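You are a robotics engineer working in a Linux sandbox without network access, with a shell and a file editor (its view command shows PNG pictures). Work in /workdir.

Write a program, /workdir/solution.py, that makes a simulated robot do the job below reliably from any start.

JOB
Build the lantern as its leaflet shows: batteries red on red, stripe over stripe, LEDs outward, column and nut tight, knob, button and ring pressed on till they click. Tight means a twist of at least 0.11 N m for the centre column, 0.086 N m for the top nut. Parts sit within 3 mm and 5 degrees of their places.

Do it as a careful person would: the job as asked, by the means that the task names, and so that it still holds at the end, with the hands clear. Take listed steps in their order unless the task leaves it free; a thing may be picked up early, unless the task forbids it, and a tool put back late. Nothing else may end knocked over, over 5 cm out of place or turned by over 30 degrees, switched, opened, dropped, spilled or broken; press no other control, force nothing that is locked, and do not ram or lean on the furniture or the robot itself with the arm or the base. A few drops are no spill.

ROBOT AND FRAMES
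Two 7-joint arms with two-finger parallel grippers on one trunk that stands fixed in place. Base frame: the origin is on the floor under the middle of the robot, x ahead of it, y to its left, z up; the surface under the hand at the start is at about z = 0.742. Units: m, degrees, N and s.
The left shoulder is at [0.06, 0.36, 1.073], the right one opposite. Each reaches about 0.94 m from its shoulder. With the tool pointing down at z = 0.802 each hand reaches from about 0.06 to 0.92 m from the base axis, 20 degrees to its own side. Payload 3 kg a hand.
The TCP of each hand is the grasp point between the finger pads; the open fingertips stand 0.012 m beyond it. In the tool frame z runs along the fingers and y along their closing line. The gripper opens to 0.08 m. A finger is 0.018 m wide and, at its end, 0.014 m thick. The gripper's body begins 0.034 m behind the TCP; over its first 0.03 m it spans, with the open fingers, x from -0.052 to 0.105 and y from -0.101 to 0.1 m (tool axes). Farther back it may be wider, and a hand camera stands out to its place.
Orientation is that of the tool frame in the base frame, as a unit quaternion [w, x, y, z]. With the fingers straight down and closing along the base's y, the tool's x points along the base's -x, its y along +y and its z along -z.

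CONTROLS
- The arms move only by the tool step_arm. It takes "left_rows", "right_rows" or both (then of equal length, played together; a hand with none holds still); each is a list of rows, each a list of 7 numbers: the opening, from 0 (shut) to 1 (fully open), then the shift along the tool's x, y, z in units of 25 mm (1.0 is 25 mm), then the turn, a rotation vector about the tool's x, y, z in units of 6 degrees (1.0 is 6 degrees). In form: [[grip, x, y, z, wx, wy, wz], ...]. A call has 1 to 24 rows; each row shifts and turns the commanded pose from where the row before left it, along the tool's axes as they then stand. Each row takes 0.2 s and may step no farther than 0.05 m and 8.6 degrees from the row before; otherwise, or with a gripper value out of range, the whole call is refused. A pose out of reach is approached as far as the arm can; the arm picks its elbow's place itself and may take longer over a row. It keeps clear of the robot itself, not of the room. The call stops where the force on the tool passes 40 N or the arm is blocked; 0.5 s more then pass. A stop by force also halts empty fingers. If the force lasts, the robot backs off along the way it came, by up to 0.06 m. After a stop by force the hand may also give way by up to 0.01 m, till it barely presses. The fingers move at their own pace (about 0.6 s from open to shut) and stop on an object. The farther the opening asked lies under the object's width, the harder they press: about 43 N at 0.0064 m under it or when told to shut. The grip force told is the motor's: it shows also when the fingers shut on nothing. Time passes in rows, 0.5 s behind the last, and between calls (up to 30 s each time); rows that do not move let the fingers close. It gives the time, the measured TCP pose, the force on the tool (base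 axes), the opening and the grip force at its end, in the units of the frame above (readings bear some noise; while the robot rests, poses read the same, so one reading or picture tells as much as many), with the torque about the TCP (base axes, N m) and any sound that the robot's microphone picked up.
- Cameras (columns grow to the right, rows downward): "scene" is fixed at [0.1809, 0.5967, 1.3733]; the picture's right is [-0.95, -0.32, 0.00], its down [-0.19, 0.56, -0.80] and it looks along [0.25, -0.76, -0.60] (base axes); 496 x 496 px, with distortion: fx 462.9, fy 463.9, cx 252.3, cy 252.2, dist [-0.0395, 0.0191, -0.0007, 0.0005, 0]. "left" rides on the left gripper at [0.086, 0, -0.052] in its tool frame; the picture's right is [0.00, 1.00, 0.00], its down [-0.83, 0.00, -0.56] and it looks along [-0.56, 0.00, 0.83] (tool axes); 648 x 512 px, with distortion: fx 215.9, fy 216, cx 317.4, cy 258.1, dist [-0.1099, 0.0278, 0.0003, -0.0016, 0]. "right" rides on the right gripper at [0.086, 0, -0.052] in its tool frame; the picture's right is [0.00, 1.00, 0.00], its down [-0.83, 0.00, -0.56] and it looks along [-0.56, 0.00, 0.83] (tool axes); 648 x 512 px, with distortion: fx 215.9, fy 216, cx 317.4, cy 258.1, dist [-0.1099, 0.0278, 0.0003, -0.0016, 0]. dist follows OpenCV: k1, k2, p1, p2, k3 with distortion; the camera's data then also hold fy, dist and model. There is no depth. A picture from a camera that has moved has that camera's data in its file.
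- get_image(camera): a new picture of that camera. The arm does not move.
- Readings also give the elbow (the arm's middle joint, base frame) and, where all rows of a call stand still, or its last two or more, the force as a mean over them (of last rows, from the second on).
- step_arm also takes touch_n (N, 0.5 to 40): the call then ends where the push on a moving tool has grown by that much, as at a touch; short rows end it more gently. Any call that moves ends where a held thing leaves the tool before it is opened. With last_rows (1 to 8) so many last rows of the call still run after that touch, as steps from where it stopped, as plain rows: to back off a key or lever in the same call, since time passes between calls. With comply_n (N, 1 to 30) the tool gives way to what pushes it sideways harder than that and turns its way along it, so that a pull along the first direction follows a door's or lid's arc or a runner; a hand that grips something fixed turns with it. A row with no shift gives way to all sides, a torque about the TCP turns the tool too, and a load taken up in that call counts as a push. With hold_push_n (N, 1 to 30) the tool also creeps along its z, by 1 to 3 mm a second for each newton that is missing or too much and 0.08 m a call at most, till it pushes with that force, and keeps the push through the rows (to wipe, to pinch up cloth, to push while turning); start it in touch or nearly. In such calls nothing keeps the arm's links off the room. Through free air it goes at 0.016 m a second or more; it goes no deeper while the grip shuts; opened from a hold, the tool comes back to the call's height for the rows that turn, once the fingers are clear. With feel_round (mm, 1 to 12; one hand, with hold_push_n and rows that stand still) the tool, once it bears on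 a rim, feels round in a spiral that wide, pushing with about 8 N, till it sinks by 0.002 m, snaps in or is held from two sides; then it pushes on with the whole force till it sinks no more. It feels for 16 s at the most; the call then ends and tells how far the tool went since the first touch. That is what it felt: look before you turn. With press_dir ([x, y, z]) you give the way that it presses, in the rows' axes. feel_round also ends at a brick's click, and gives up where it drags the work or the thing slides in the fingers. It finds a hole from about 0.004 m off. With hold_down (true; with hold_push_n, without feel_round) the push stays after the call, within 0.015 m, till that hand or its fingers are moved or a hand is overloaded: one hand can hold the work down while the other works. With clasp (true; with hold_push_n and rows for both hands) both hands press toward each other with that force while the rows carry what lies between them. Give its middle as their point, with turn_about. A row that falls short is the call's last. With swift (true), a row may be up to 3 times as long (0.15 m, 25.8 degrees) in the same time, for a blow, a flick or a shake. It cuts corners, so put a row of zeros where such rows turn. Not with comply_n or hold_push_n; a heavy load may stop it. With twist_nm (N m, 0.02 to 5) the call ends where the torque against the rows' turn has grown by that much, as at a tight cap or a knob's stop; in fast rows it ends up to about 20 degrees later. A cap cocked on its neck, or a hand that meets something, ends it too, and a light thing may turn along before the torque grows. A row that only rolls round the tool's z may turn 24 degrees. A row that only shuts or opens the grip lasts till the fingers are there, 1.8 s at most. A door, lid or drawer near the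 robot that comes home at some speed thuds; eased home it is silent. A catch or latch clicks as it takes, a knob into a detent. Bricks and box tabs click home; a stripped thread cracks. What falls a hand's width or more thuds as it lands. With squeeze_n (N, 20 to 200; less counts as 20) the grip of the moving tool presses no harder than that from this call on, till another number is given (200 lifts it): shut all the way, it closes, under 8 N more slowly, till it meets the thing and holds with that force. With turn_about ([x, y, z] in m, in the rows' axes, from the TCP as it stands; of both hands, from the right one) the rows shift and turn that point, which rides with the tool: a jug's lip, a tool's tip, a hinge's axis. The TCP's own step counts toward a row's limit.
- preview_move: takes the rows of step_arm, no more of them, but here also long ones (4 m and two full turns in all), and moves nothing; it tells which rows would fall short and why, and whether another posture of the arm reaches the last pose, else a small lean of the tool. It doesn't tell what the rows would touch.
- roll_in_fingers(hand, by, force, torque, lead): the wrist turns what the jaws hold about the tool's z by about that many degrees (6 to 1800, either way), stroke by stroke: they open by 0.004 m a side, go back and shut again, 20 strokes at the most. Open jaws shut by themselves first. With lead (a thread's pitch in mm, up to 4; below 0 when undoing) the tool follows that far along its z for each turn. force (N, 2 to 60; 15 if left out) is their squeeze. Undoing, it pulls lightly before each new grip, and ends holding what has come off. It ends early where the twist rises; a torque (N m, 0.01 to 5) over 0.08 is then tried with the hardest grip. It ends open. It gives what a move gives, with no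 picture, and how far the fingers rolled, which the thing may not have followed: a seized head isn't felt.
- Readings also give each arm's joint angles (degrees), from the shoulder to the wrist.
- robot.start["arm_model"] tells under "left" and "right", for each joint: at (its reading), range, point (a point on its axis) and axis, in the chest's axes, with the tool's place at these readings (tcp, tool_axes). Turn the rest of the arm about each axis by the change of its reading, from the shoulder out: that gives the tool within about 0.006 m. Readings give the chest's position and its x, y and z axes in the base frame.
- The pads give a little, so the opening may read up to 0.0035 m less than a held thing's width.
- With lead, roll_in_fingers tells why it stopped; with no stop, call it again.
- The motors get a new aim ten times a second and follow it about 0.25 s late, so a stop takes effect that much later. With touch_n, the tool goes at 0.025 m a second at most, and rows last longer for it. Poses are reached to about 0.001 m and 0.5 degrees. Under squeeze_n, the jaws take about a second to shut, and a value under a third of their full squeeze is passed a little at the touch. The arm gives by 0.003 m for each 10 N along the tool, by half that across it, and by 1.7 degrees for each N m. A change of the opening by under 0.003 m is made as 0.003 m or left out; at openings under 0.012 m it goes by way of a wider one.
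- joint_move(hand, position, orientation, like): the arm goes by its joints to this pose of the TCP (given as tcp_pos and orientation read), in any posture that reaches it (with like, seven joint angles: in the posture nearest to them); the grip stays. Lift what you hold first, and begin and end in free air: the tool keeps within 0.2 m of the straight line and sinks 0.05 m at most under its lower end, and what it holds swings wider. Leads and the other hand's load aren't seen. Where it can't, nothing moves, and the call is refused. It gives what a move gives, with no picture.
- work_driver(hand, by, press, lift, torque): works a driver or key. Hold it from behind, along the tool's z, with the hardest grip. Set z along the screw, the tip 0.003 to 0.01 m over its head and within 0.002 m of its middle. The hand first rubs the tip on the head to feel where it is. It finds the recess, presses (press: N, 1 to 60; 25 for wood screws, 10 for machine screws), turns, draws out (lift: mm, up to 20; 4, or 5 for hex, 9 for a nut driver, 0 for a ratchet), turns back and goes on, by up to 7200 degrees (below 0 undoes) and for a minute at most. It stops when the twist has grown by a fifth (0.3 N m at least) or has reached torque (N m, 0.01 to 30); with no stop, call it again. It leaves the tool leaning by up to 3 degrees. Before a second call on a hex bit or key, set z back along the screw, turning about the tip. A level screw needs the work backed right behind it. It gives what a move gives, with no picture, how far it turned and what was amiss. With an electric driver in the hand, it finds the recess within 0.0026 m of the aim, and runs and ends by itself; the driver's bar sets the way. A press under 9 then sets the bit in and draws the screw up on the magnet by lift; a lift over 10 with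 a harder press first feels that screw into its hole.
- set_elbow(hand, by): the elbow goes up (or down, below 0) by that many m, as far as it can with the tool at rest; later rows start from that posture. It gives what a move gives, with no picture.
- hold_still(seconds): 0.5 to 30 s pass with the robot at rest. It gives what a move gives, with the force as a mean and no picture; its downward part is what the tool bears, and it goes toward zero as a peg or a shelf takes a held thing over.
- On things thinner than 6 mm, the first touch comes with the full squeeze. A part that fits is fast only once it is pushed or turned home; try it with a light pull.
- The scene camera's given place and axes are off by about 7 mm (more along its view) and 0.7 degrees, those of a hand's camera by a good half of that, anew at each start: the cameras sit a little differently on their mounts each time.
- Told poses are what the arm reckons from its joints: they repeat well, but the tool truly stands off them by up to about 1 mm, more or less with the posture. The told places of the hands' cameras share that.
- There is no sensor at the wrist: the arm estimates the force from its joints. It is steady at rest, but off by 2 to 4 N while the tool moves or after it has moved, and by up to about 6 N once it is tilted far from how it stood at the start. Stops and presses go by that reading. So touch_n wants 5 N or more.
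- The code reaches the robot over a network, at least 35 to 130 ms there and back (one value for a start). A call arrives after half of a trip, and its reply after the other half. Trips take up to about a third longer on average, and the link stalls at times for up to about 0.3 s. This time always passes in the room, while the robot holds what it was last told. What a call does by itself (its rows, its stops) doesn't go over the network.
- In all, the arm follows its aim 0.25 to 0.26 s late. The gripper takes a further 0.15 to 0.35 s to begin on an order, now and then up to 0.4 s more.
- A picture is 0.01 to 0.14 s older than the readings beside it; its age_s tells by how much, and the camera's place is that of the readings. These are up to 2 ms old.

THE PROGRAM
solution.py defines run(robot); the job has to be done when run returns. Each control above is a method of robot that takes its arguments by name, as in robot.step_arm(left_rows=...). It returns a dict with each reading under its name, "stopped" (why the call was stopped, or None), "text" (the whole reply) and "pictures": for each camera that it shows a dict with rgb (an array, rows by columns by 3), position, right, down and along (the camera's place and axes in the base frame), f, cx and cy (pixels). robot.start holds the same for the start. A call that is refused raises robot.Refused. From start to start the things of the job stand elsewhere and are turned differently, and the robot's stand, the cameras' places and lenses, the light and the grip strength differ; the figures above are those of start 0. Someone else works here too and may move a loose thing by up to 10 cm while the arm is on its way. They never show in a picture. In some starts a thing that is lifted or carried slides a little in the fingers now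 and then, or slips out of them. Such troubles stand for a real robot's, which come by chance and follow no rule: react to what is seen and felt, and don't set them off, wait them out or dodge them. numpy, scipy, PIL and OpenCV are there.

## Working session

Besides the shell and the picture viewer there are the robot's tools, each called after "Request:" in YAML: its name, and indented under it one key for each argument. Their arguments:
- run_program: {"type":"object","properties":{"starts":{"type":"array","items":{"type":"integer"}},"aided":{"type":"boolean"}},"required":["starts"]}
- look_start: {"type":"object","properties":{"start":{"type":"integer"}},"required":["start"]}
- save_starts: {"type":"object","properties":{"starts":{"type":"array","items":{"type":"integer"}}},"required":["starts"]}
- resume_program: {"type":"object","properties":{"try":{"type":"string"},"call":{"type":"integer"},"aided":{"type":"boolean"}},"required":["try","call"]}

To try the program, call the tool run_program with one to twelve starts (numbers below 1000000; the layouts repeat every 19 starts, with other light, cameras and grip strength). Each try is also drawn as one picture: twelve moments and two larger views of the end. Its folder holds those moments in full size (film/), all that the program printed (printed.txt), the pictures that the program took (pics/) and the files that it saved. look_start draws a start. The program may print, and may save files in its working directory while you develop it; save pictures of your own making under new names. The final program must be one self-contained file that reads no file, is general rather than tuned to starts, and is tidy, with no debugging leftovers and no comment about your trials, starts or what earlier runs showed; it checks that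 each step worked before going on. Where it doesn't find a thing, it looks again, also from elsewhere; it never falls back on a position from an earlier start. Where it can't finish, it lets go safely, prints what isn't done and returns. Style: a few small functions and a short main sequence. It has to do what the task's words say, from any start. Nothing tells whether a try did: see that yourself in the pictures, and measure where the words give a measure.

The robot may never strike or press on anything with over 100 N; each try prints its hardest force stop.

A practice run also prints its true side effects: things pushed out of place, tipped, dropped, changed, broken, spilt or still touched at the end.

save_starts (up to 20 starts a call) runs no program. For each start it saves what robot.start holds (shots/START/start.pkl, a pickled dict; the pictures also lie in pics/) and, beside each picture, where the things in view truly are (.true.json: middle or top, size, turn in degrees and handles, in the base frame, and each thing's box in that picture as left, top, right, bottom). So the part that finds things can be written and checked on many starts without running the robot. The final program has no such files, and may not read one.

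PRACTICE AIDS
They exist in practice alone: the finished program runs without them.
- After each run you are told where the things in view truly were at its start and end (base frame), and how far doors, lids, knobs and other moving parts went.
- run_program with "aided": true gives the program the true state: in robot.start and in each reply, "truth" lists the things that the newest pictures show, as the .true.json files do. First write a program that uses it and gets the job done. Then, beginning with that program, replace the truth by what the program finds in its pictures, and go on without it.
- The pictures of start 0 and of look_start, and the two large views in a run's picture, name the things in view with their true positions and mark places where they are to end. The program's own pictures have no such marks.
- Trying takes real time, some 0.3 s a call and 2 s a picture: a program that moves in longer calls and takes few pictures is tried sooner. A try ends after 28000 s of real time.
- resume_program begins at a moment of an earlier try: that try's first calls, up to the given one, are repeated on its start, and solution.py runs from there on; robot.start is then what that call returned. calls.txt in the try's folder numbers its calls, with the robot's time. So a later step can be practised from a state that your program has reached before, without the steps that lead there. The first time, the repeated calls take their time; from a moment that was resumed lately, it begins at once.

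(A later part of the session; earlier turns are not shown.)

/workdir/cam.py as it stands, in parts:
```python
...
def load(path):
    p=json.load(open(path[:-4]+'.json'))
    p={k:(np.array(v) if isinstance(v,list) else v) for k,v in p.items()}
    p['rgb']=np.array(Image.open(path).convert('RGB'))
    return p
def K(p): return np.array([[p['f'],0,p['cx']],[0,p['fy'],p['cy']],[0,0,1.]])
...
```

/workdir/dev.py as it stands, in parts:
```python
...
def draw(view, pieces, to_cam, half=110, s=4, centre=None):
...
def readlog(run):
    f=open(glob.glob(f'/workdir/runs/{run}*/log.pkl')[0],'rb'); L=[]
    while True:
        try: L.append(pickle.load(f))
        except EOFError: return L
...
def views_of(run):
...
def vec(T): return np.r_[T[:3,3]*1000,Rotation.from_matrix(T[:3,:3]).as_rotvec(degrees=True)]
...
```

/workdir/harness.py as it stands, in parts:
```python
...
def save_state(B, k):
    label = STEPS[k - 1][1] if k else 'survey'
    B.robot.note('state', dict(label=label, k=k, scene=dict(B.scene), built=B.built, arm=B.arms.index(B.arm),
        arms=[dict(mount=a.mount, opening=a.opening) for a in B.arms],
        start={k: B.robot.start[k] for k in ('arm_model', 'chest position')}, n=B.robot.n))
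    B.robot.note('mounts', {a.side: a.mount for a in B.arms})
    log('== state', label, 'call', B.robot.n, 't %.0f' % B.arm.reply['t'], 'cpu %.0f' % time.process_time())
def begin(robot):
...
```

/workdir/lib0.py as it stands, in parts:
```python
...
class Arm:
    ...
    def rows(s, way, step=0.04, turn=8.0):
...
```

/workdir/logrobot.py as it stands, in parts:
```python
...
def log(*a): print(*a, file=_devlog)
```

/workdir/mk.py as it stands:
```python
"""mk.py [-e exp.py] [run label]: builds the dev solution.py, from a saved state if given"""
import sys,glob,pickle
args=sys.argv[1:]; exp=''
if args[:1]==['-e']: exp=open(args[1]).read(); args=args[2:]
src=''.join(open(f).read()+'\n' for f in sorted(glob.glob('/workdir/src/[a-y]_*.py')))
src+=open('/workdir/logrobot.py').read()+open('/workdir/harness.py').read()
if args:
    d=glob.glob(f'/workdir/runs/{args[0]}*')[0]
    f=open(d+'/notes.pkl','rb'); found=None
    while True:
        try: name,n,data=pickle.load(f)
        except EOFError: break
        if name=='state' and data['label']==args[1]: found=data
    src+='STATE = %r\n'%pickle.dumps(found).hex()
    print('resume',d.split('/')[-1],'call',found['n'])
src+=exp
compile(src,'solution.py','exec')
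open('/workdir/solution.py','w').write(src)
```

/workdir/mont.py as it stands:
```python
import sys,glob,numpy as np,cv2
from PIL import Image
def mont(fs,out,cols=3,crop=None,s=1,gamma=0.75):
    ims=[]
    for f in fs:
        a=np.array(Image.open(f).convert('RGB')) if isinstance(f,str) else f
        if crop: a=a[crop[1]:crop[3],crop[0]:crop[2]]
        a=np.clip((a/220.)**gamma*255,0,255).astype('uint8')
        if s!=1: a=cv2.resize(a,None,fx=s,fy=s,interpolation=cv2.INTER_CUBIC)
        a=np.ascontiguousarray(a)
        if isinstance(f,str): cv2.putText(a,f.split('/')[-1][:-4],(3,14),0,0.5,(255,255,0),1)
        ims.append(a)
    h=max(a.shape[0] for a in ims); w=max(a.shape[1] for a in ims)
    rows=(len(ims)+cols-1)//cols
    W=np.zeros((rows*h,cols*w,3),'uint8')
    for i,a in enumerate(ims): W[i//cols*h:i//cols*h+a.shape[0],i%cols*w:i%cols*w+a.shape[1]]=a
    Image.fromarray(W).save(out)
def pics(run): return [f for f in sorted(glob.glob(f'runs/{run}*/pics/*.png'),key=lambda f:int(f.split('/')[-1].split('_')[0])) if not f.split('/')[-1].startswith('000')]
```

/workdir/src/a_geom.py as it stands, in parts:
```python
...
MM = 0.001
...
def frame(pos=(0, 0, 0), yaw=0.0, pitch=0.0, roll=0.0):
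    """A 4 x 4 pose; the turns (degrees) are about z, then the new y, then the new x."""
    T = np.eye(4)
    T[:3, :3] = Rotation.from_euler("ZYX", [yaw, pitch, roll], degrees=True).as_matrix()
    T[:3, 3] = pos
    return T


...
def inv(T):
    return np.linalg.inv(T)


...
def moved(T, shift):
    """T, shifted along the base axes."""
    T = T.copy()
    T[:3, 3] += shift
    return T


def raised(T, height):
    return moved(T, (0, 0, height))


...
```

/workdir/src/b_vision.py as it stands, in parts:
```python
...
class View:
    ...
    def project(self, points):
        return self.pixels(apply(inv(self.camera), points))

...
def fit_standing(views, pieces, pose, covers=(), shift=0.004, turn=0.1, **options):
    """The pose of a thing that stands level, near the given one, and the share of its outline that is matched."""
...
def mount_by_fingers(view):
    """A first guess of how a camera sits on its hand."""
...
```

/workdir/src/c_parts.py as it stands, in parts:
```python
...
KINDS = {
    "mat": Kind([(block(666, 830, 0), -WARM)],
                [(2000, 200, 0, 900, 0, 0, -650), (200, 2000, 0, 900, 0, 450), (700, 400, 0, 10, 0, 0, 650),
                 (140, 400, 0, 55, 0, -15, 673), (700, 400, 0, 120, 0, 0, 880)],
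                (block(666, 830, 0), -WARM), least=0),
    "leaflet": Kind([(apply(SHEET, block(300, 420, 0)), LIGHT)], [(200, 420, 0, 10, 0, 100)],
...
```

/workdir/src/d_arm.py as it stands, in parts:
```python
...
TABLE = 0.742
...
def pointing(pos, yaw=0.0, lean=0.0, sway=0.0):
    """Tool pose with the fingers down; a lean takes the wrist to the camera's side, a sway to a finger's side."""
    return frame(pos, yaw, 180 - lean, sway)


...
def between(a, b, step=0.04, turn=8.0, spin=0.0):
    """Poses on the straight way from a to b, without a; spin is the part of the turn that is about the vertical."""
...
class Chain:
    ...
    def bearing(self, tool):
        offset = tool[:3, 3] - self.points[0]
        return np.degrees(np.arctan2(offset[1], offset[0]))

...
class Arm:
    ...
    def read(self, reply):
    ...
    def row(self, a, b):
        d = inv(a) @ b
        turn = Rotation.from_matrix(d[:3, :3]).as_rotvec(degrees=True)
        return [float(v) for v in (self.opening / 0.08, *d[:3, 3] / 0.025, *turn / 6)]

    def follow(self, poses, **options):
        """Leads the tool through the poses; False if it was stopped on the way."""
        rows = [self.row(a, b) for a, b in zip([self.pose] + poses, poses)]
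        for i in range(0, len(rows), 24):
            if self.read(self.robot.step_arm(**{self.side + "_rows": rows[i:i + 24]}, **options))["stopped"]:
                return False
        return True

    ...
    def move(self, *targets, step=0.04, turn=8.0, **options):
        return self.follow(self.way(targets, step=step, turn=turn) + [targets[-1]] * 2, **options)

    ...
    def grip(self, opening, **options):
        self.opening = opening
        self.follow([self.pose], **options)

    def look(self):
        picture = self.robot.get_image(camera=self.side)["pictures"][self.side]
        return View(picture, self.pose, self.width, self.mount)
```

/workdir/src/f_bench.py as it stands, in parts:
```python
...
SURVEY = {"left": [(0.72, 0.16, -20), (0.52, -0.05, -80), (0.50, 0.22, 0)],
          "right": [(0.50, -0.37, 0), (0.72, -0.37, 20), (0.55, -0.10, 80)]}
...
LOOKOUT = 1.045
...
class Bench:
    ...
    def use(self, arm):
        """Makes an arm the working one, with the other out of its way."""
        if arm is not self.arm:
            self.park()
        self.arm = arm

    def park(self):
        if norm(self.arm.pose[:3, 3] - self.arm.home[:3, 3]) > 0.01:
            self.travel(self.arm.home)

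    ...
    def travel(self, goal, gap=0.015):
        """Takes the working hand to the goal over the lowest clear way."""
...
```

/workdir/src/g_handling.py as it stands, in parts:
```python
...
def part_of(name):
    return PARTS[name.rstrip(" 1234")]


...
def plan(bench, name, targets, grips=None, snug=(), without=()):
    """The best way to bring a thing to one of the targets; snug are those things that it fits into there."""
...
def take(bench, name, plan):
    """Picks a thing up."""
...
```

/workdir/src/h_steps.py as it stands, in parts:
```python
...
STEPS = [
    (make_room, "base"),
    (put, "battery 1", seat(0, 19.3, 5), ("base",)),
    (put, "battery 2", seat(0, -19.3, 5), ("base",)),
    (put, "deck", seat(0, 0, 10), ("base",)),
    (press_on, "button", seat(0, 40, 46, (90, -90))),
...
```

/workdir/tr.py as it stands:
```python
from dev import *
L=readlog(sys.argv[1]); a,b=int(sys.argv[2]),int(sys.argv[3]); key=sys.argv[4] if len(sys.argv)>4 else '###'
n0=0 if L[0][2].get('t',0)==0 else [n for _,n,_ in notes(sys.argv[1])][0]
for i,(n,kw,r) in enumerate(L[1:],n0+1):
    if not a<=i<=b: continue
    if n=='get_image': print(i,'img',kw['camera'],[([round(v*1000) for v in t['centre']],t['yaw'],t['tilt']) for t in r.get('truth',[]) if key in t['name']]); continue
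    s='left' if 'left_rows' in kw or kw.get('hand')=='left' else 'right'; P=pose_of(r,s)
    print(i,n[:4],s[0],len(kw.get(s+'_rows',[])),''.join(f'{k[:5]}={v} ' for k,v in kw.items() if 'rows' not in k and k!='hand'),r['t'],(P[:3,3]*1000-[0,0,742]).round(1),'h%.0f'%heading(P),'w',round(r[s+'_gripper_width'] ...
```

```bash
cd /workdir && python3 tr.py 023_start47 70 86 deck | cut -c1-200; grep "swing\|  now" runs/023_start45/dev.txt | head -8 | cut -c1-150;  grep -v "^find\|swing\|  now\|^load\|^plan\|^see" runs/023_start45/dev.txt | cut -c1-130 | awk '/state board 4/{p=1} p' | grep -v "^gripped\|== state" | sed 's/\[[^]]*\]$//' | tail -70
```

```text
70 img left [([542, 314, 768], -85.0, 0)]
71 step l 4  138.9 [541.4 313.6  75.1] h6 w 70.7 0.0 F [-0.5, -0.5, 0.1]  
72 step l 9 touch=8  141.2 [541.3 313.9  54.9] h5 w 70.7 0.1 F [0.8, -0.8, 1.9]  
73 step l 3  142.4 [541.6 314.   49.7] h6 w 70.7 0.1 F [0.7, -0.8, 0.6]  
74 step l 1 squee=200  144.1 [541.6 314.   49.8] h6 w 50.7 32.4 F [0.5, -0.4, 0.5]  
75 img left [([542, 314, 768], -85.0, 0)]
76 step l 8  146.3 [541.2 313.8  99.2] h5 w 50.2 30.4 F [-0.3, -0.6, -2.2]  
77 step l 15  149.9 [662.1 -79.9 159.5] h-34 w 50.2 30.3 F [-1.3, 0.6, -1.8]  
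78 step l 3  151.1 [661.1 -80.6 119.8] h-34 w 50.2 30.4 F [-0.9, -1.2, -0.5]  
79 img left [([661, -80, 832], -124.0, 0)]
80 step l 5  152.8 [606.8 -42.8  97. ] h-34 w 50.2 30.2 F [-0.2, 0.9, -0.4]  
81 step l 3  153.9 [606.2 -43.5  87.5] h-34 w 50.2 31.0 F [0.0, -0.9, 0.4]  
82 step l 3  155.1 [606.7 -43.4  88. ] h-34 w 50.2 31.0 F [-1.5, -1.4, -1.8]  
83 step l 24 touch=6.0  160.6 [607.1 -43.3  66.3] h-34 w 50.2 30.9 F [0.0, 0.2, 0.9] stopped in row 24 (left hand): the force on the tool changed by as much as  
84 step l 5  162.1 [606.8 -43.1  87.8] h-34 w 50.2 30.3 F [-2.1, 1.1, -2.4]  
85 step l 3  163.3 [605.5 -42.8  88.3] h-34 w 50.2 30.9 F [-1.7, 0.6, -1.4]  
86 step l 24 touch=6.0  167.4 [605.8 -43.   73.3] h-34 w 50.2 30.5 F [-0.1, -0.6, -0.5] stopped in row 18 (left hand): the force on the tool changed by as much as  
swing 0.052 [ 27.4  25.4  27.2 124.5 -20.8  34.2 -17.8] [ 379.2  -101.4   846.7   124.39  129.78    0.18]
  now 0.022 [ 42.5  22.9  12.4 125.1  -9.1  32.7 -25.8] [ 379.   -100.9   846.9   124.38  129.96    0.  ] None
swing 0.059 [ 27.2  35.9  29.2  96.8 -20.9  52.8  34.5] [ 473.2   173.1   908.8    46.61 -173.86   -0.36]
  now 0.043 [ 33.5  34.1  21.7  97.1 -15.1  51.6  31.2] [ 473.1   173.1   908.9    46.61 -173.86   -0.36] None
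swing 0.054 [ 30.1  24.8  28.5 125.2 -20.8  34.4  12.9] [ 343.5   119.2   849.     91.04 -155.28   -0.  ]
  now 0.026 [ 44.5  22.4  14.4 125.8 -10.   32.9   5.4] [ 343.6   119.2   849.3    91.04 -155.28   -0.  ] None
swing 0.059 [-22.7 -33.3  13.2 113.1   7.5  99.5 -10.2] [ 417.2   372.6  1318.1     0.36 -180.      0.36]
  now 0.059 [-22.7 -33.3  13.2 113.1   7.5  99.5 -10.2] [ 417.2   372.5  1318.      0.36 -180.      0.36] None
lantern deck [ 0.65 -0.42 -0.46] 0.83
lower column [0. 0.] True high 0.1 [-0.49  0.1 ] [ 1.1  1.4 -0.5] 
roll column [ 381.2  -120.6   910.4   -79.36  161.05    0.36] [ 22.7  -8.5  14.6 156.    4.2  31.9 -18.9] 880.0 None
roll column [ 381.   -121.1   909.7    85.66 -158.18   -0.  ] [ 23.   -8.3  14.3 155.7   3.7  32.4 -22.9] 356.0 None
roll column [ 381.2  -120.7   909.2    40.28  175.32    0.  ] [ 15.   -8.6  22.7 155.7   6.1  32.3  58.3] 174.0 the twist at the w
home? column 0.0
tighten column 13.3 True 1.4 [ 381.5  -120.5   890.3   -47.47  173.51   -0.54] stopped in row 3 (right hand): the torque grew by t
tighten column 13.1 True 1.2 [ 381.6  -120.4   890.3   -45.5   173.92   -0.36] stopped in row 3 (right hand): the torque grew by t
turn [-1.25 -0.5   0.    0.    0.   -0.3 ] 0.72
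   truth [('ern base', [381, -120], 1.0, 0, 0), ('e column', [381, -120], -47.0, 0, 7)] mine 
lantern deck [ 1.26  0.41 -1.03] 0.77
lower retainer [0. 0.] True high 1.5 [-0.45  0.43] [ 0.8  0.7 -0.3] 
   truth [('ern base', [381, -120], 1.0, 0, 0), ('retainer', [382, -120], -39.0, 0, 114)] mine 
lantern deck [0.06 0.34 0.27] 0.9
lower globe [0. 0.] True high 0.4 [ 0.06 -0.14] [2.7 0.6 0.3] 
   truth [('ern base', [381, -120], 1.0, 0, 0), ('ar globe', [382, -120], 142.0, 0, 46)] mine 
lantern deck [-0.15 -0.37  0.14] 0.87
lower rod 1 [0. 0.] True high -0.1 [0.31 0.51] [ 1.5  1.8 -0.4] 
   truth [('ern base', [381, -120], 1.0, 0, 0), ('uard rod', [412, -89], -134.0, 0, 46), ('uard rod', [615, -352], -90.0, 0, 6), (
lantern deck [ 0.2   0.1  -0.02] 0.93
lower rod 2 [0. 0.] True high 0.1 [0.28 0.56] [2.4 0.4 0.4] 
   truth [('ern base', [381, -120], 1.0, 0, 0), ('uard rod', [412, -89], -134.0, 0, 46), ('uard rod', [350, -90], -43.0, 0, 46), (
lantern deck [-0.12 -0.04  0.03] 0.91
lower rod 3 [0. 0.] True high -0.7 [0.7  0.37] [ 2.2  1.2 -0.1] 
   truth [('ern base', [381, -120], 1.0, 0, 0), ('uard rod', [412, -89], -134.0, 0, 46), ('uard rod', [350, -90], -43.0, 0, 46), (
lantern deck [ 0.11 -0.   -0.07] 0.9
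lower rod 4 [0. 0.] True high 0.9 [0.28 0.18] [ 2.1  0.9 -0.4] 
   truth [('ern base', [381, -120], 1.0, 0, 0), ('uard rod', [412, -89], -134.0, 0, 46), ('uard rod', [350, -90], -43.0, 0, 46), (
lantern deck [0.2  0.54 0.11] 0.93
lower hood [0. 0.] True high -0.2 [-0.24  0.07] [ 2.1  0.8 -1.3] 
   truth [('ern base', [381, -120], 1.0, 0, 0), ('ern hood', [381, -120], 154.0, 0, 131)] mine 
lantern hood [-1.13 -0.11 -0.  ] 0.65
lower nut [0. 0.] True high 16.6 [-0.27  0.66] [ 1.5 -0.1 -0.4] 
lower nut [-1.2  0. ] True high 16.8 [0.25 0.09] [ 2.   0.4 -1.5] 
lower nut [1.2 0. ] True high 14.5 [0.61 0.52] [ 3.3  0.3 -1.3] 
lower nut [ 0. -1.] True high 15.2 [0.9  1.41] [ 1.   0.8 -1.5] 
lower nut [0. 1.] True high 16.5 [-0.04  0.21] [ 1.9  0.1 -0.9] 
lower nut [-1.2 -1. ] True high 16.3 [-0.48  0.54] [1.2 0.7 0.2] 
lower nut [-1.2  1. ] True high 16.4 [-0.22  0.74] [ 0.7  1.3 -0.3] 
lower nut [ 1.2 -1. ] True high 14.8 [0.78 0.77] [ 1.1  0.4 -0.7] 
lower nut [1.2 1. ] True high 16.2 [-0.76  0.38] [ 1.5 -0.8 -0.3] 
lower nut [-2.4  0. ] True high 19.2 [ 0.47 -0.37] [ 0.9  0.2 -0.7] 
lower nut [2.4 0. ] True high 2.8 [1.09 0.69] [2.2 0.4 0.8] 
roll nut [ 380.   -121.7   924.4   100.04  148.81    0.  ] [  9.1 -12.   29.2 155.6   9.2  35.1  98.2] 821.0 None
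roll nut [ 380.   -121.3   921.7    99.97  149.41   -0.54] [  9.5 -11.3  28.7 155.2   8.8  35.3  98. ] 541.0 None
roll nut [ 380.2  -121.5   919.8   126.31 -127.75    1.44] [ 26.5  -9.9  10.9 155.5   1.6  34.4 -53.4] 776.0 the twist at the wris
home? nut 0.1
tighten nut 28.7 True 6.3 [ 379.9  -121.3   915.7    39.94 -175.4    -0.  ] stopped in row 5 (right hand): the torque grew by the 
tighten nut 28.4 True 21.0 [ 380.6  -121.2   914.2    -7.56  179.73    0.  ] stopped in row 12 (right hand): the torque grew by th
turn [-1.75 -1.27  0.    0.    0.   -3.48] 0.94
   truth [('ern base', [380, -121], -1.0, 0, 0), ('top nut', [380, -121], 22.0, 0, 159)] mine 
floor 
lantern hood [ 0.87  1.57 -0.  ] 0.25
#661 pos [ 387.2 -127.5  239.7] F [-0.5  1.2 -1.7] T [-0.16, 0.21, 0.09] w 0.0338 30.7 
```

```bash
cd /workdir && grep -A3 "plan nut" runs/023_start45/dev.txt | cut -c1-150; grep "load nut\|ring" runs/023_start45/dev.txt | cut -c1-150; grep -h swing runs/023*/dev.txt | awk '{print $2}' | sort -n | tail -5 | xargs; python3 - <<'EOF'
from dev import *
L,V=views_of('023_start45')
print([(v.n,v.file[-14:-4]) for v in V[-10:]])
mont([v.file for v in V[-7:] if v is not V[-4+0] or 1][:6],'tmp/a.png',3,crop=(90,40,560,430))
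EOF
```

```text
plan nut 0.68
see nut [2.44 0.09 0.22] 0.59
gripped nut right 28.7 [ 422.1  -342.3   758.6     0.72 -180.     -0.  ] [  3.2  18.5  -0.2 159.4   0.8   2.1   1.7]
load nut [-2.46  1.18] [ 4.5  -0.06] 0.78
find ring 0.8 [ 637.21 -248.85 -113.84]
load nut [-2.46  1.18] [ 4.5  -0.06] 0.78
load nut [-2.97  1.47] [5.03 0.04] 0.87
plan ring 1.35
see ring [0.58 0.08 0.09] 0.9
gripped ring right 34.5 [ 637.3  -249.5   757.     83.99 -128.45   22.07] [ 16.1  45.3   0.5  98.8 -26.5  59.3 -31.4]
load ring [0.33 0.7 ] [-1.47  0.4 ] 0.81
load ring [ 0.21 -0.59] [2.33 7.23] 0.47
0.097 0.106 0.123 0.139 0.145
[(527, '/573_right'), (531, '/577_right'), (544, '/590_right'), (550, '/596_right'), (554, '/600_right'), (639, '/688_right'), (643, '/692_right'), (656, '/705_right'), (661, '/710_right'), (662, '/711_right')]
```

View /workdir/tmp/a.png

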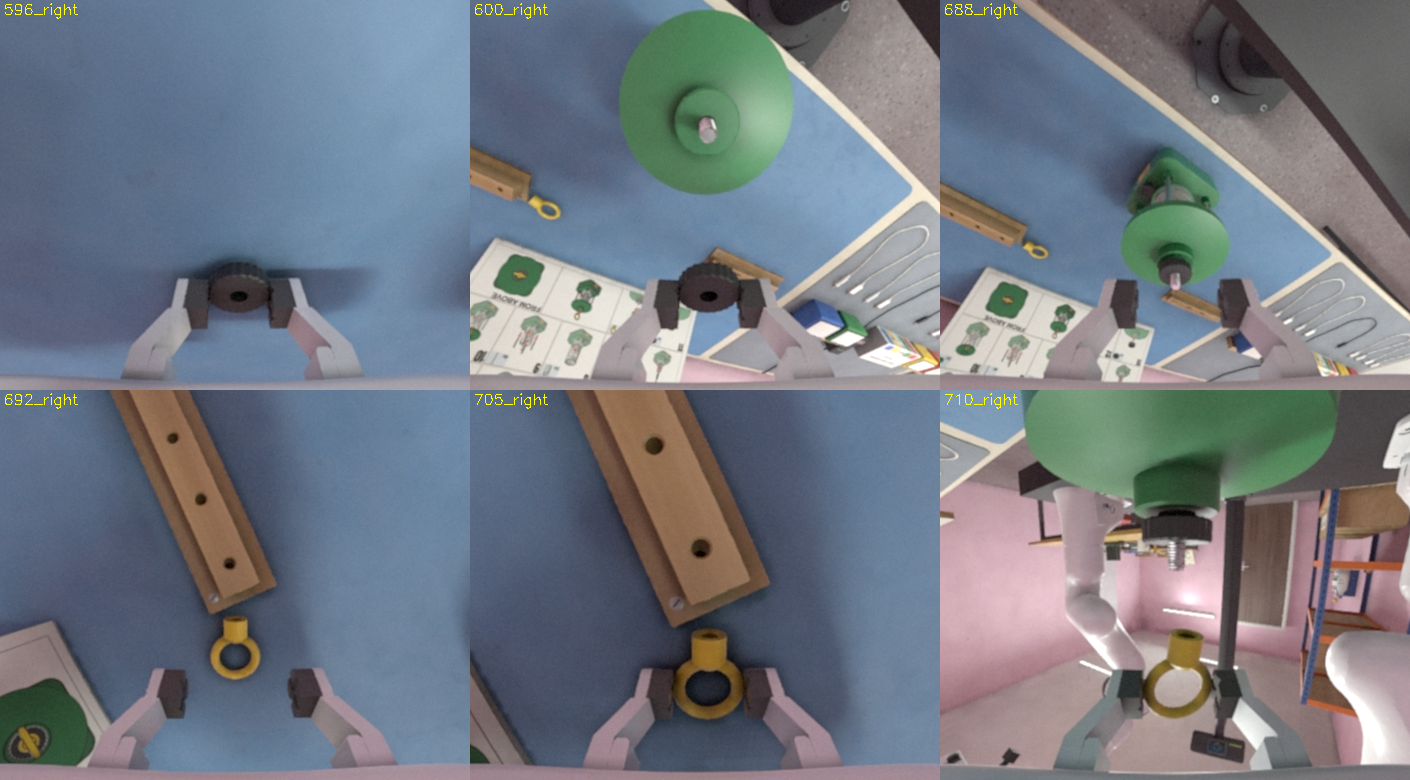

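```bash
cd /workdir && cat > x_drop.py <<'EOF'
def run(robot):
    B, first = begin(robot)
    rng = np.random.default_rng(int(abs(B.scene['base'][0, 3]) * 1e4))
    TR = {'board': 'led board', 'rod': 'guard rod'}
    for name in ['board 1', 'board 3', 'rod 1', 'rod 3', 'column', 'battery 1', 'button', 'knob', 'nut', 'retainer', 'globe', 'ring']:
        try:
            st = next(s for s in STEPS if s[1] == name)
            targets = [raised(B.scene['base'] @ p, 0.05) for p in st[2]]
            way = plan(B, name, targets, snug=('base',))
            if way.worth < 0.1: log('skip', name); continue
            take(B, name, way); arm = B.arm
            goal = raised(B.scene['base'] @ st[2][way.target] @ inv(B.load.pose), part_of(name).over * MM)
            if name in ('board 1', 'rod 1'):
                arm.grip(arm.width + 0.004); arm.follow([arm.pose] * 3)
            else:
                up = raised(arm.pose, max(0, goal[2, 3] - arm.pose[2, 3], 0.05))
                up = raised(up, max(0, 0.88 - up[2, 3]))
                B.move(up)
                end = moved(up, (goal - up)[:3, 3] * [1, 1, 0] * rng.uniform(0.3, 0.6))
                poses = between(up, end, 0.02)[:20]; rows = [arm.row(a, b) for a, b in zip([arm.pose] + poses, poses)]
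                for r in rows[-3:]: r[0] = min(1, (arm.width + 0.004) / 0.08)
                arm.opening = rows[-1][0] * 0.08
                arm.read(B.robot.step_arm(**{arm.side + '_rows': rows})); arm.follow([arm.pose] * 3)
            at = arm.pose[:3, 3].copy(); foot = (arm.pose @ B.load.pose)[2, 3] - TABLE
            B.load = None; old = B.scene.pop(name)
            B.travel(pointing((at[0], at[1], LOOKOUT), arm.chain.bearing(arm.pose), -15))
            rep = B.robot.get_image(camera=arm.side)
            log('drop', name, 'at', (at[:2] * 1000).round(), 'foot %.0f' % (foot * 1000), [(t['name'][-5:], (np.array(t['centre']) * 1000 - [*at[:2] * 1000, 742]).round(), t['yaw'], t['tilt']) for t in rep['truth'] if name.split()[0] in t['name'] and ('retainer' in t['name']) == (name == 'retainer') and (t['tilt'] > 3 or name[:3] not in ('boa', 'rod'))])
            B.scene[name] = raised(old, -0.3)
        except Exception as e:
            log('failed', name, repr(e)); B.load = None; B.arm.grip(0.08); B.arm.move(raised(B.arm.pose, 0.05))
    for arm in B.arms:
        B.use(arm)
        for x, y, yaw in SURVEY[arm.side]:
            B.travel(pointing((x, y, LOOKOUT), yaw, -15)); arm.look()
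    B.park(); save_state(B, 0)
EOF
python3 mk.py -e x_drop.py
```

```text
(no output)
```

Request:
run_program:
  starts: [39,42,44,48]
  aided: true

```text
start 39: the program crashed; ended at 339 s after 205 calls; force stops 0; side effects: none; picture: runs/024_start39/film.png
truly, at the start (base frame, m): lantern base middle [0.658, 0.023, 0.752], turned -101.0 degrees; battery middle [0.507, 0.183, 0.759], turned -114.0 degrees; battery middle [0.533, 0.0, 0.759], turned -86.0 degrees; lantern deck middle [0.782, 0.249, 0.768], turned -69.0 degrees; led board middle [0.691, 0.318, 0.783], turned -90.0 degrees; led board middle [0.689, 0.276, 0.783], turned -90.0 degrees; led board middle [0.689, 0.234, 0.783], turned -90.0 degrees; led board middle [0.689, 0.192, 0.783], turned -90.0 degrees; guard rod middle [0.715, -0.16, 0.794], turned -90.0 degrees; guard rod middle [0.715, -0.202, 0.794], turned -90.0 degrees; guard rod middle [0.715, -0.244, 0.794], turned -90.0 degrees; guard rod middle [0.715, -0.286, 0.794], turned -90.0 degrees; board retainer middle [0.598, -0.129, 0.749], turned 92.0 degrees; clear globe middle [0.518, -0.262, 0.788], turned 2.0 degrees; lantern hood middle [0.633, -0.259, 0.756], turned 89.0 degrees; dimmer knob middle [0.443, 0.107, 0.749], turned 150.0 degrees
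truly, at the end (base frame, m): lantern base middle [0.658, 0.023, 0.752], turned -101.0 degrees; battery middle [0.507, 0.183, 0.759], turned -114.0 degrees; battery middle [0.586, -0.015, 0.762], turned -105.0 degrees; lantern deck middle [0.782, 0.249, 0.768], turned -69.0 degrees; led board middle [0.69, 0.318, 0.783], turned -90.0 degrees; led board middle [0.689, 0.276, 0.783], turned -90.0 degrees; led board middle [0.713, 0.125, 0.743], turned -150.0 degrees; led board middle [0.692, 0.192, 0.783], turned -90.0 degrees; guard rod middle [0.715, -0.16, 0.794], turned -92.0 degrees; guard rod middle [0.715, -0.202, 0.794], turned -90.0 degrees; guard rod middle [0.667, -0.077, 0.745], turned -162.0 degrees; guard rod middle [0.715, -0.286, 0.794], turned -90.0 degrees; board retainer middle [0.601, -0.136, 0.749], turned 93.0 degrees; clear globe middle [0.526, -0.083, 0.771], turned 44.0 degrees; lantern hood middle [0.633, -0.259, 0.756], turned 89.0 degrees; dimmer knob middle [0.504, 0.081, 0.749], turned 150.0 degrees
Traceback (most recent call last):
  File "solution.py", line 1393, in run
    B.travel(pointing((x, y, LOOKOUT), yaw, -15)); arm.look()
    ~~~~~~~~^^^^^^^^^^^^^^^^^^^^^^^^^^^^^^^^^^^^^
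  File "solution.py", line 811, in travel
    raise Trouble("there is no clear way for the arm")
<run_path>.Trouble: there is no clear way for the arm

start 42: the program crashed; ended at 352 s after 207 calls; force stops 0; side effects: none; picture: runs/024_start42/film.png
truly, at the start (base frame, m): lantern base middle [0.608, -0.124, 0.752], turned -2.0 degrees; battery middle [0.437, -0.282, 0.759], turned 40.0 degrees; battery middle [0.533, 0.234, 0.759], turned 112.0 degrees; lantern deck middle [0.415, 0.088, 0.768], turned -37.0 degrees; led board middle [0.591, 0.218, 0.783], turned -90.0 degrees; led board middle [0.589, 0.176, 0.783], turned -90.0 degrees; led board middle [0.589, 0.134, 0.783], turned -90.0 degrees; led board middle [0.589, 0.092, 0.783], turned -90.0 degrees; guard rod middle [0.615, -0.26, 0.794], turned -90.0 degrees; guard rod middle [0.615, -0.302, 0.794], turned -90.0 degrees; guard rod middle [0.615, -0.344, 0.794], turned -90.0 degrees; guard rod middle [0.615, -0.386, 0.794], turned -90.0 degrees; board retainer middle [0.509, -0.21, 0.749], turned 6.0 degrees; clear globe middle [0.347, -0.197, 0.788], turned 22.0 degrees; lantern hood middle [0.507, -0.543, 0.756], turned 102.0 degrees; dimmer knob middle [0.498, -0.278, 0.749], turned 103.0 degrees
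truly, at the end (base frame, m): 
Traceback (most recent call last):
  File "solution.py", line 1393, in run
    B.travel(pointing((x, y, LOOKOUT), yaw, -15)); arm.look()
    ~~~~~~~~^^^^^^^^^^^^^^^^^^^^^^^^^^^^^^^^^^^^^
  File "solution.py", line 811, in travel
    raise Trouble("there is no clear way for the arm")
<run_path>.Trouble: there is no clear way for the arm

start 44: the program ran to its end; ended at 382 s after 230 calls; force stops 1, the hardest at 54 N; side effects: none; picture: runs/024_start44/film.png
truly, at the start (base frame, m): lantern base middle [0.568, 0.074, 0.752], turned 123.0 degrees; battery middle [0.319, 0.088, 0.759], turned -118.0 degrees; battery middle [0.442, 0.045, 0.759], turned 8.0 degrees; lantern deck middle [0.343, 0.33, 0.768], turned -24.0 degrees; led board middle [0.541, 0.368, 0.783], turned -90.0 degrees; led board middle [0.539, 0.326, 0.783], turned -90.0 degrees; led board middle [0.539, 0.284, 0.783], turned -90.0 degrees; led board middle [0.539, 0.242, 0.783], turned -90.0 degrees; guard rod middle [0.565, -0.11, 0.794], turned -90.0 degrees; guard rod middle [0.565, -0.152, 0.794], turned -90.0 degrees; guard rod middle [0.565, -0.194, 0.794], turned -90.0 degrees; guard rod middle [0.565, -0.236, 0.794], turned -90.0 degrees; board retainer middle [0.496, -0.054, 0.749], turned 85.0 degrees; clear globe middle [0.392, -0.16, 0.788], turned -157.0 degrees; lantern hood middle [0.339, -0.334, 0.756], turned 37.0 degrees; dimmer knob middle [0.436, 0.097, 0.749], turned 47.0 degrees
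truly, at the end (base frame, m): lantern base middle [0.568, 0.074, 0.752], turned 123.0 degrees; battery middle [0.319, 0.088, 0.759], turned -118.0 degrees; battery middle [0.48, 0.051, 0.759], turned 8.0 degrees; lantern deck middle [0.343, 0.33, 0.768], turned -24.0 degrees; led board middle [0.537, 0.377, 0.788], turned -91.0 degrees; led board middle [0.539, 0.326, 0.783], turned -90.0 degrees; led board middle [0.587, 0.203, 0.743], turned -89.0 degrees; led board middle [0.539, 0.242, 0.783], turned -90.0 degrees; guard rod middle [0.565, -0.11, 0.794], turned 3.0 degrees; guard rod middle [0.565, -0.152, 0.794], turned -91.0 degrees; guard rod middle [0.548, -0.013, 0.745], turned -93.0 degrees; guard rod middle [0.565, -0.236, 0.794], turned -90.0 degrees; board retainer middle [0.583, -0.012, 0.754], turned 150.0 degrees; clear globe middle [0.459, -0.071, 0.788], turned -157.0 degrees; lantern hood middle [0.339, -0.334, 0.756], turned 37.0 degrees; dimmer knob middle [0.49, 0.098, 0.749], turned 47.0 degrees

start 48: the program crashed; ended at 115 s after 51 calls; force stops 0; side effects: none; picture: runs/024_start48/film.png
truly, at the start (base frame, m): lantern base middle [0.592, -0.05, 0.752], turned 108.0 degrees; battery middle [0.438, 0.316, 0.759], turned 100.0 degrees; battery middle [0.69, 0.023, 0.759], turned -109.0 degrees; lantern deck middle [0.471, 0.199, 0.768], turned -23.0 degrees; led board middle [0.641, 0.268, 0.783], turned -90.0 degrees; led board middle [0.639, 0.226, 0.783], turned -90.0 degrees; led board middle [0.639, 0.184, 0.783], turned -90.0 degrees; led board middle [0.639, 0.142, 0.783], turned -90.0 degrees; guard rod middle [0.665, -0.21, 0.794], turned -90.0 degrees; guard rod middle [0.665, -0.252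, 0.794], turned -90.0 degrees; guard rod middle [0.665, -0.294, 0.794], turned -90.0 degrees; guard rod middle [0.665, -0.336, 0.794], turned -90.0 degrees; board retainer middle [0.521, -0.347, 0.749], turned 38.0 degrees; clear globe middle [0.755, -0.392, 0.788], turned -173.0 degrees; lantern hood middle [0.412, -0.481, 0.756], turned -98.0 degrees; dimmer knob middle [0.726, 0.206, 0.749], turned 174.0 degrees
truly, at the end (base frame, m): lantern base middle [0.592, -0.05, 0.752], turned 108.0 degrees; battery middle [0.438, 0.316, 0.759], turned 100.0 degrees; battery middle [0.69, 0.023, 0.759], turned -109.0 degrees; lantern deck middle [0.471, 0.199, 0.768], turned -23.0 degrees; led board middle [0.641, 0.268, 0.783], turned -90.0 degrees; led board middle [0.639, 0.226, 0.783], turned -90.0 degrees; led board middle [0.639, 0.184, 0.783], turned -90.0 degrees; led board middle [0.639, 0.142, 0.783], turned -90.0 degrees; guard rod middle [0.665, -0.21, 0.794], turned -90.0 degrees; guard rod middle [0.665, -0.252, 0.794], turned -90.0 degrees; guard rod middle [0.665, -0.294, 0.794], turned -90.0 degrees; guard rod middle [0.665, -0.336, 0.794], turned -90.0 degrees; board retainer middle [0.521, -0.347, 0.749], turned 38.0 degrees; clear globe middle [0.755, -0.392, 0.788], turned -173.0 degrees; lantern hood middle [0.412, -0.481, 0.756], turned -98.0 degrees; dimmer knob middle [0.726, 0.206, 0.749], turned 174.0 degrees
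Traceback (most recent call last):
  File "solution.py", line 1360, in run
    B, first = begin(robot)
               ~~~~~^^^^^^^
  File "solution.py", line 1335, in begin
    B = Bench(robot); B.survey(); save_state(B, 0); return B, 0
                      ~~~~~~~~^^
  File "solution.py", line 729, in survey
    self.look_for(name)
    ~~~~~~~~~~~~~^^^^^^
  File "solution.py", line 745, in look_for
    raise Trouble(f"the {name} is nowhere to be seen")
<run_path>.Trouble: the battery 2 is nowhere to be seen
```

```bash
cd /workdir && for s in 39 42 44; do echo "-- $s"; grep "^drop\|^failed\|^skip\|LOST" runs/024_start$s/dev.txt | sed 's/array//g' | cut -c1-170; grep "arm cannot" runs/024_start$s/dev.txt | tail -2; done; grep "^find" runs/024_start48/dev.txt | cut -c1-80 | head -24; python3 - <<'EOF'
from dev import *
for s in ('024_start44',):
  for i,l in enumerate(readlog(s)):
    if l[2].get('stopped') and 'changed by as much' not in l[2]['stopped']: print(i,l[2]['stopped'])
EOF
```

```text
-- 39
drop board 1 at [691. 318.] foot 56 []
drop board 3 at [679. 156.] foot 105 [('board', ([ 34., -31.,   1.]), -150.0, 90), ('board', ([13., 36., 41.]), -90.0, 4)]
drop rod 1 at [ 715. -159.] foot 55 []
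drop rod 3 at [674. -91.] foot 105 [('d rod', ([-7., 14.,  3.]), -162.0, 90)]
drop column at [ 680. -120.] foot 132 []
drop battery 1 at [616.  11.] foot 107 [('ttery', ([-109.,  172.,   17.]), -114.0, 0), ('ttery', ([-30., -26.,  20.]), -105.0, 44)]
drop button at [569. -35.] foot 120 []
drop knob at [524.  72.] foot 120 [(' knob', ([-20.,   9.,   7.]), 150.0, 0)]
drop nut at [693. -42.] foot 209 []
failed retainer Lost('the retainer cannot be reached')
drop globe at [599. -98.] foot 203 [('globe', ([-88.,  -1.,  29.]), -136.0, 90)]
drop ring at [ 632. -150.] foot 222 []
arm cannot follow [ 600.04  244.32 1405.    -17.76 -170.26   -1.38] None
arm cannot follow [ 570.05  265.4  1425.    -14.88 -172.05   -0.95] None
-- 42
drop board 1 at [590. 218.] foot 56 []
failed board 3 Trouble('there is no clear way for the arm')
drop rod 1 at [ 615. -260.] foot 55 []
drop rod 3 at [ 593. -236.] foot 105 [('d rod', ([-12.,  50.,  17.]), 170.0, 72)]
drop column at [ 611. -286.] foot 131 []
drop battery 1 at [559. 124.] foot 108 []
drop button at [488. -55.] foot 121 []
drop knob at [ 557. -216.] foot 122 []
failed nut Trouble('there is no clear way for the arm')
failed retainer Trouble('there is no clear way for the arm')
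drop globe at [ 491. -156.] foot 204 []
drop ring at [ 688. -315.] foot 224 []
arm cannot follow [ 599.84  243.88 1405.    -18.01 -170.     -1.36] None
arm cannot follow [ 569.8   264.85 1425.    -15.2  -171.74   -0.92] None
-- 44
drop board 1 at [541. 368.] foot 56 [('board', ([-4.,  9., 46.]), -91.0, 18)]
drop board 3 at [551. 170.] foot 106 [('board', ([-14., 207.,  46.]), -91.0, 18), ('board', ([36., 33.,  1.]), -89.0, 90)]
drop rod 1 at [ 566. -110.] foot 55 []
drop rod 3 at [586. -73.] foot 105 [('d rod', ([-38.,  64.,   3.]), -93.0, 90)]
drop column at [566. -86.] foot 132 []
drop battery 1 at [506.  56.] foot 108 [('ttery', ([-187.,   32.,   17.]), -118.0, 0), ('ttery', ([-26.,  -5.,  17.]), 8.0, 0)]
drop button at [513. 164.] foot 121 []
drop knob at [524.  97.] foot 121 [(' knob', ([-34.,   1.,   7.]), 47.0, 0)]
drop nut at [536. -48.] foot 208 []
drop retainer at [530.  10.] foot 204 [('ainer', ([ 53., -22.,  12.]), 150.0, 167)]
drop globe at [479. -44.] foot 203 [('globe', ([-20., -27.,  46.]), -157.0, 0)]
failed ring Trouble('the arm was stopped on its way')
find mat 0.42 [687.7  -81.94   0.42]
find leaflet 0.45 [760.34 -48.95   0.52]
find deck 0.71 [471.27 198.07 -22.81]
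find hood 0.63 [ 412.58 -483.84    1.18]
find base 0.66 [590.57 -52.08 108.21]
find rod rack 0.92 [ 664.56 -315.48   -0.13]
find board rack 0.92 [639.23 205.22   0.15]
find battery 1 0.76 [ 689.96   23.14 -107.75]
find battery 2 0.18 [608.89 146.33 157.72]
find retainer 0.89 [ 521.02 -346.8    -0.84]
find ring 0.84 [ 488.6  -171.26  -45.01]
find nut 0.85 [ 398.65 -278.99   -0.49]
find button 0.79 [581.5  148.3   -0.11]
find knob 0.93 [725.69 207.25  -0.15]
find globe 0.78 [ 754.6  -392.82    2.19]
find battery 2 0.12 [1006.06 -411.58   89.5 ]
find battery 2 0.2 [440.44 314.59 -78.49]
find battery 2 0.2 [440.44 314.59 -78.49]
find battery 2 0.41 [440.59 314.08 101.36]
find battery 2 0.41 [440.59 314.08 101.36]
find battery 2 0.18 [442.61 308.86  87.86]
find battery 2 0.1 [1021.79 -342.18  105.31]
find battery 2 0.32 [437.97 316.09 -79.59]
find battery 2 0.32 [437.97 316.09 -79.59]
204 stopped in row 3 (left hand): the force on the tool passed its limit at 54 N (the readings are from after the stop); the commanded pose is now the measured one
```

```bash
cd /workdir && grep -B22 "^failed board 3" runs/024_start42/dev.txt | head -9 | cut -c1-150; grep -A6 "^drop ring" runs/024_start39/dev.txt | cut -c1-150;  grep -A30 "^drop knob" runs/024_start42/dev.txt | head -8| cut -c1-150; python3 - <<'EOF'
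from dev import *
L,V=views_of('024_start48')
for W in (V[:3],V[3:6]):
    m=mount_by_fingers(W[0])
    for v in V:
        if v.side==W[0].side: v.mount=m
P=frame((0.438,0.316,TABLE),100); K=KINDS['battery']; ims=[]
for v in V:
    uv=v.project(P[:3,3])
    if 20<uv[0]<630 and 10<uv[1]<400 and v.side=='left':
        p,s=fit_standing([v],K.looks,P); print(v.n,uv,s,vec(p)); ims.append(draw(v,K.looks,inv(v.camera)@p,half=45,s=4))
mont(ims[:4],'tmp/a.png',4,gamma=1)
EOF
```

```text
see board 1 [ 1.03 -0.28 -0.01] 0.82
gripped board 1 left 1.6 [590.   217.7  811.9  127.3  126.94   0.  ] [ -1.5  26.6  15.3 126.9 -14.3  27.7 -65.2]
load board 1 [-2.69 -1.13] [-5.73  2.19] 0.85
drop board 1 at [590. 218.] foot 56 []
see board 3 [ 0.63 -1.29  0.01] 0.79
gripped board 3 left 1.6 [ 589.9   132.6   812.3   127.3  -126.94    0.54] [ 28.7  28.9  -5.2 121.2   5.7  29.8 109.4]
load board 3 [ 0.08 -0.37] [ 0.88 -1.56] 0.3
arm cannot follow [ 603.5    22.2   945.33 -127.48  126.76   -0.36] [ 31.88  23.37   0.   105.78  -0.22  50.58 122.34]
arm cannot follow [ 603.5    22.2   952.   -127.48  126.76   -0.36] [ 31.88  22.81   0.   105.58  -0.22  51.34 122.34]
drop ring at [ 632. -150.] foot 222 []
arm cannot follow [ 720.    160.   1145.    -28.68 -162.68   -3.78] None
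arm cannot follow [ 720.    160.   1165.    -28.68 -162.68   -3.78] None
arm cannot follow [ 720.    160.   1185.    -28.68 -162.68   -3.78] None
arm cannot follow [ 720.    160.   1205.    -28.68 -162.68   -3.78] None
arm cannot follow [ 690.01  181.08 1234.5   -26.04 -164.63   -3.07] None
arm cannot follow [ 690.01  181.08 1252.5   -26.04 -164.63   -3.07] None
drop knob at [ 557. -216.] foot 122 []
swing 0.06 [ 20.1 -32.7 -13.8 112.2  -7.7  99.8   7. ] [ 420.2  -369.4  1320.1     0.36 -179.88    0.36]
  now 0.06 [ 20.1 -32.7 -13.8 112.2  -7.7  99.8   6.9] [ 420.2  -369.3  1320.2     0.36 -179.88    0.54] None
see nut [ 1.22 -1.06 -0.37] 0.66
gripped nut left 28.3 [ 325.1  -359.5   757.6   127.75  126.32   -0.18] [ 60.5  66.5  15.1  61.5 -17.2  53.7 -13.8]
load nut [-3.5   1.35] [4.3  0.01] 0.76
arm cannot follow [ 490.8  -221.3  1045.    127.84  126.23   -0.18] [ 53.42  33.54   0.    74.33   0.08  71.78 -37.33]
arm cannot follow [ 490.8  -221.3  1065.    127.84  126.23   -0.18] [ 53.42  33.16   0.    72.01   0.07  74.47 -37.33]
8 [376.27 186.01] 0.8420382685686953 [439.89 314.5  742.     0.     0.   100.48]
24 [114.45 191.25] 0.8391699675312194 [438.43 314.48 742.     0.     0.   101.29]
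43 [410.06 245.25] 0.8629577819938246 [439.05 315.26 742.     0.     0.    98.38]
46 [251.15 161.69] 0.8434178464090077 [438.49 314.41 742.     0.     0.   100.25]
```

View /workdir/tmp/a.png

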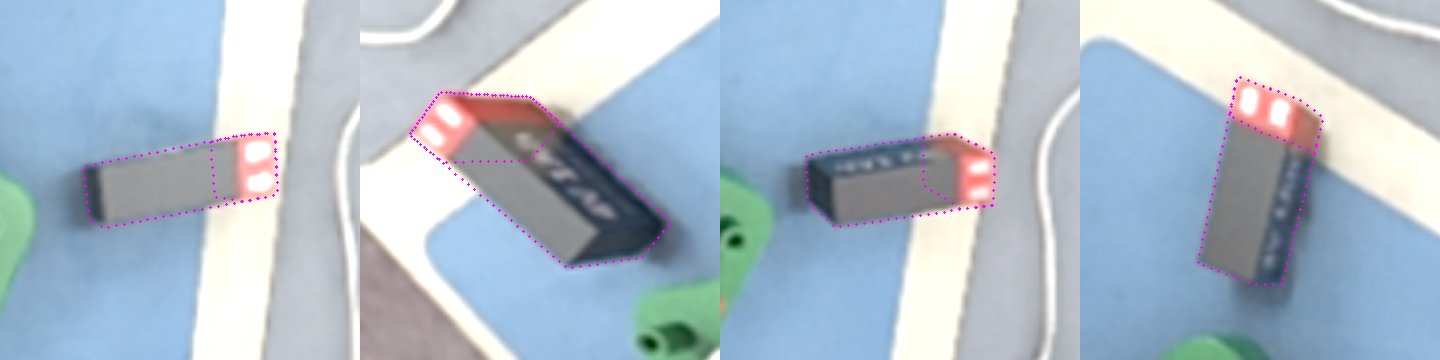

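```bash
cd /workdir && python3 - <<'EOF'
from dev import *
ims=[]
for run in ('024_start39','024_start42','024_start44'):
    L,V=views_of(run)
    # pictures taken from the lookout after each drop
    W=[v for v in V[6:] if abs(v.tool[2,3]-LOOKOUT)<0.01]
    print(run,[v.n for v in W])
    for v in ([W[4],W[-1]] if '44' not in run else [W[-6],W[-2]]):
        ims.append(np.clip(v.image[20:340,130:510,:3],0,255).astype('uint8'))
mont(ims,'tmp/a.png',3,s=1.3,gamma=0.9)
EOF
```

```text
024_start39 [30, 45, 61, 76, 91, 109, 127, 144, 159, 183, 203]
024_start42 [32, 64, 79, 94, 114, 130, 149, 184, 205]
024_start44 [30, 46, 61, 76, 93, 108, 126, 144, 167, 185, 200, 210, 213, 216, 222, 225, 228]
```

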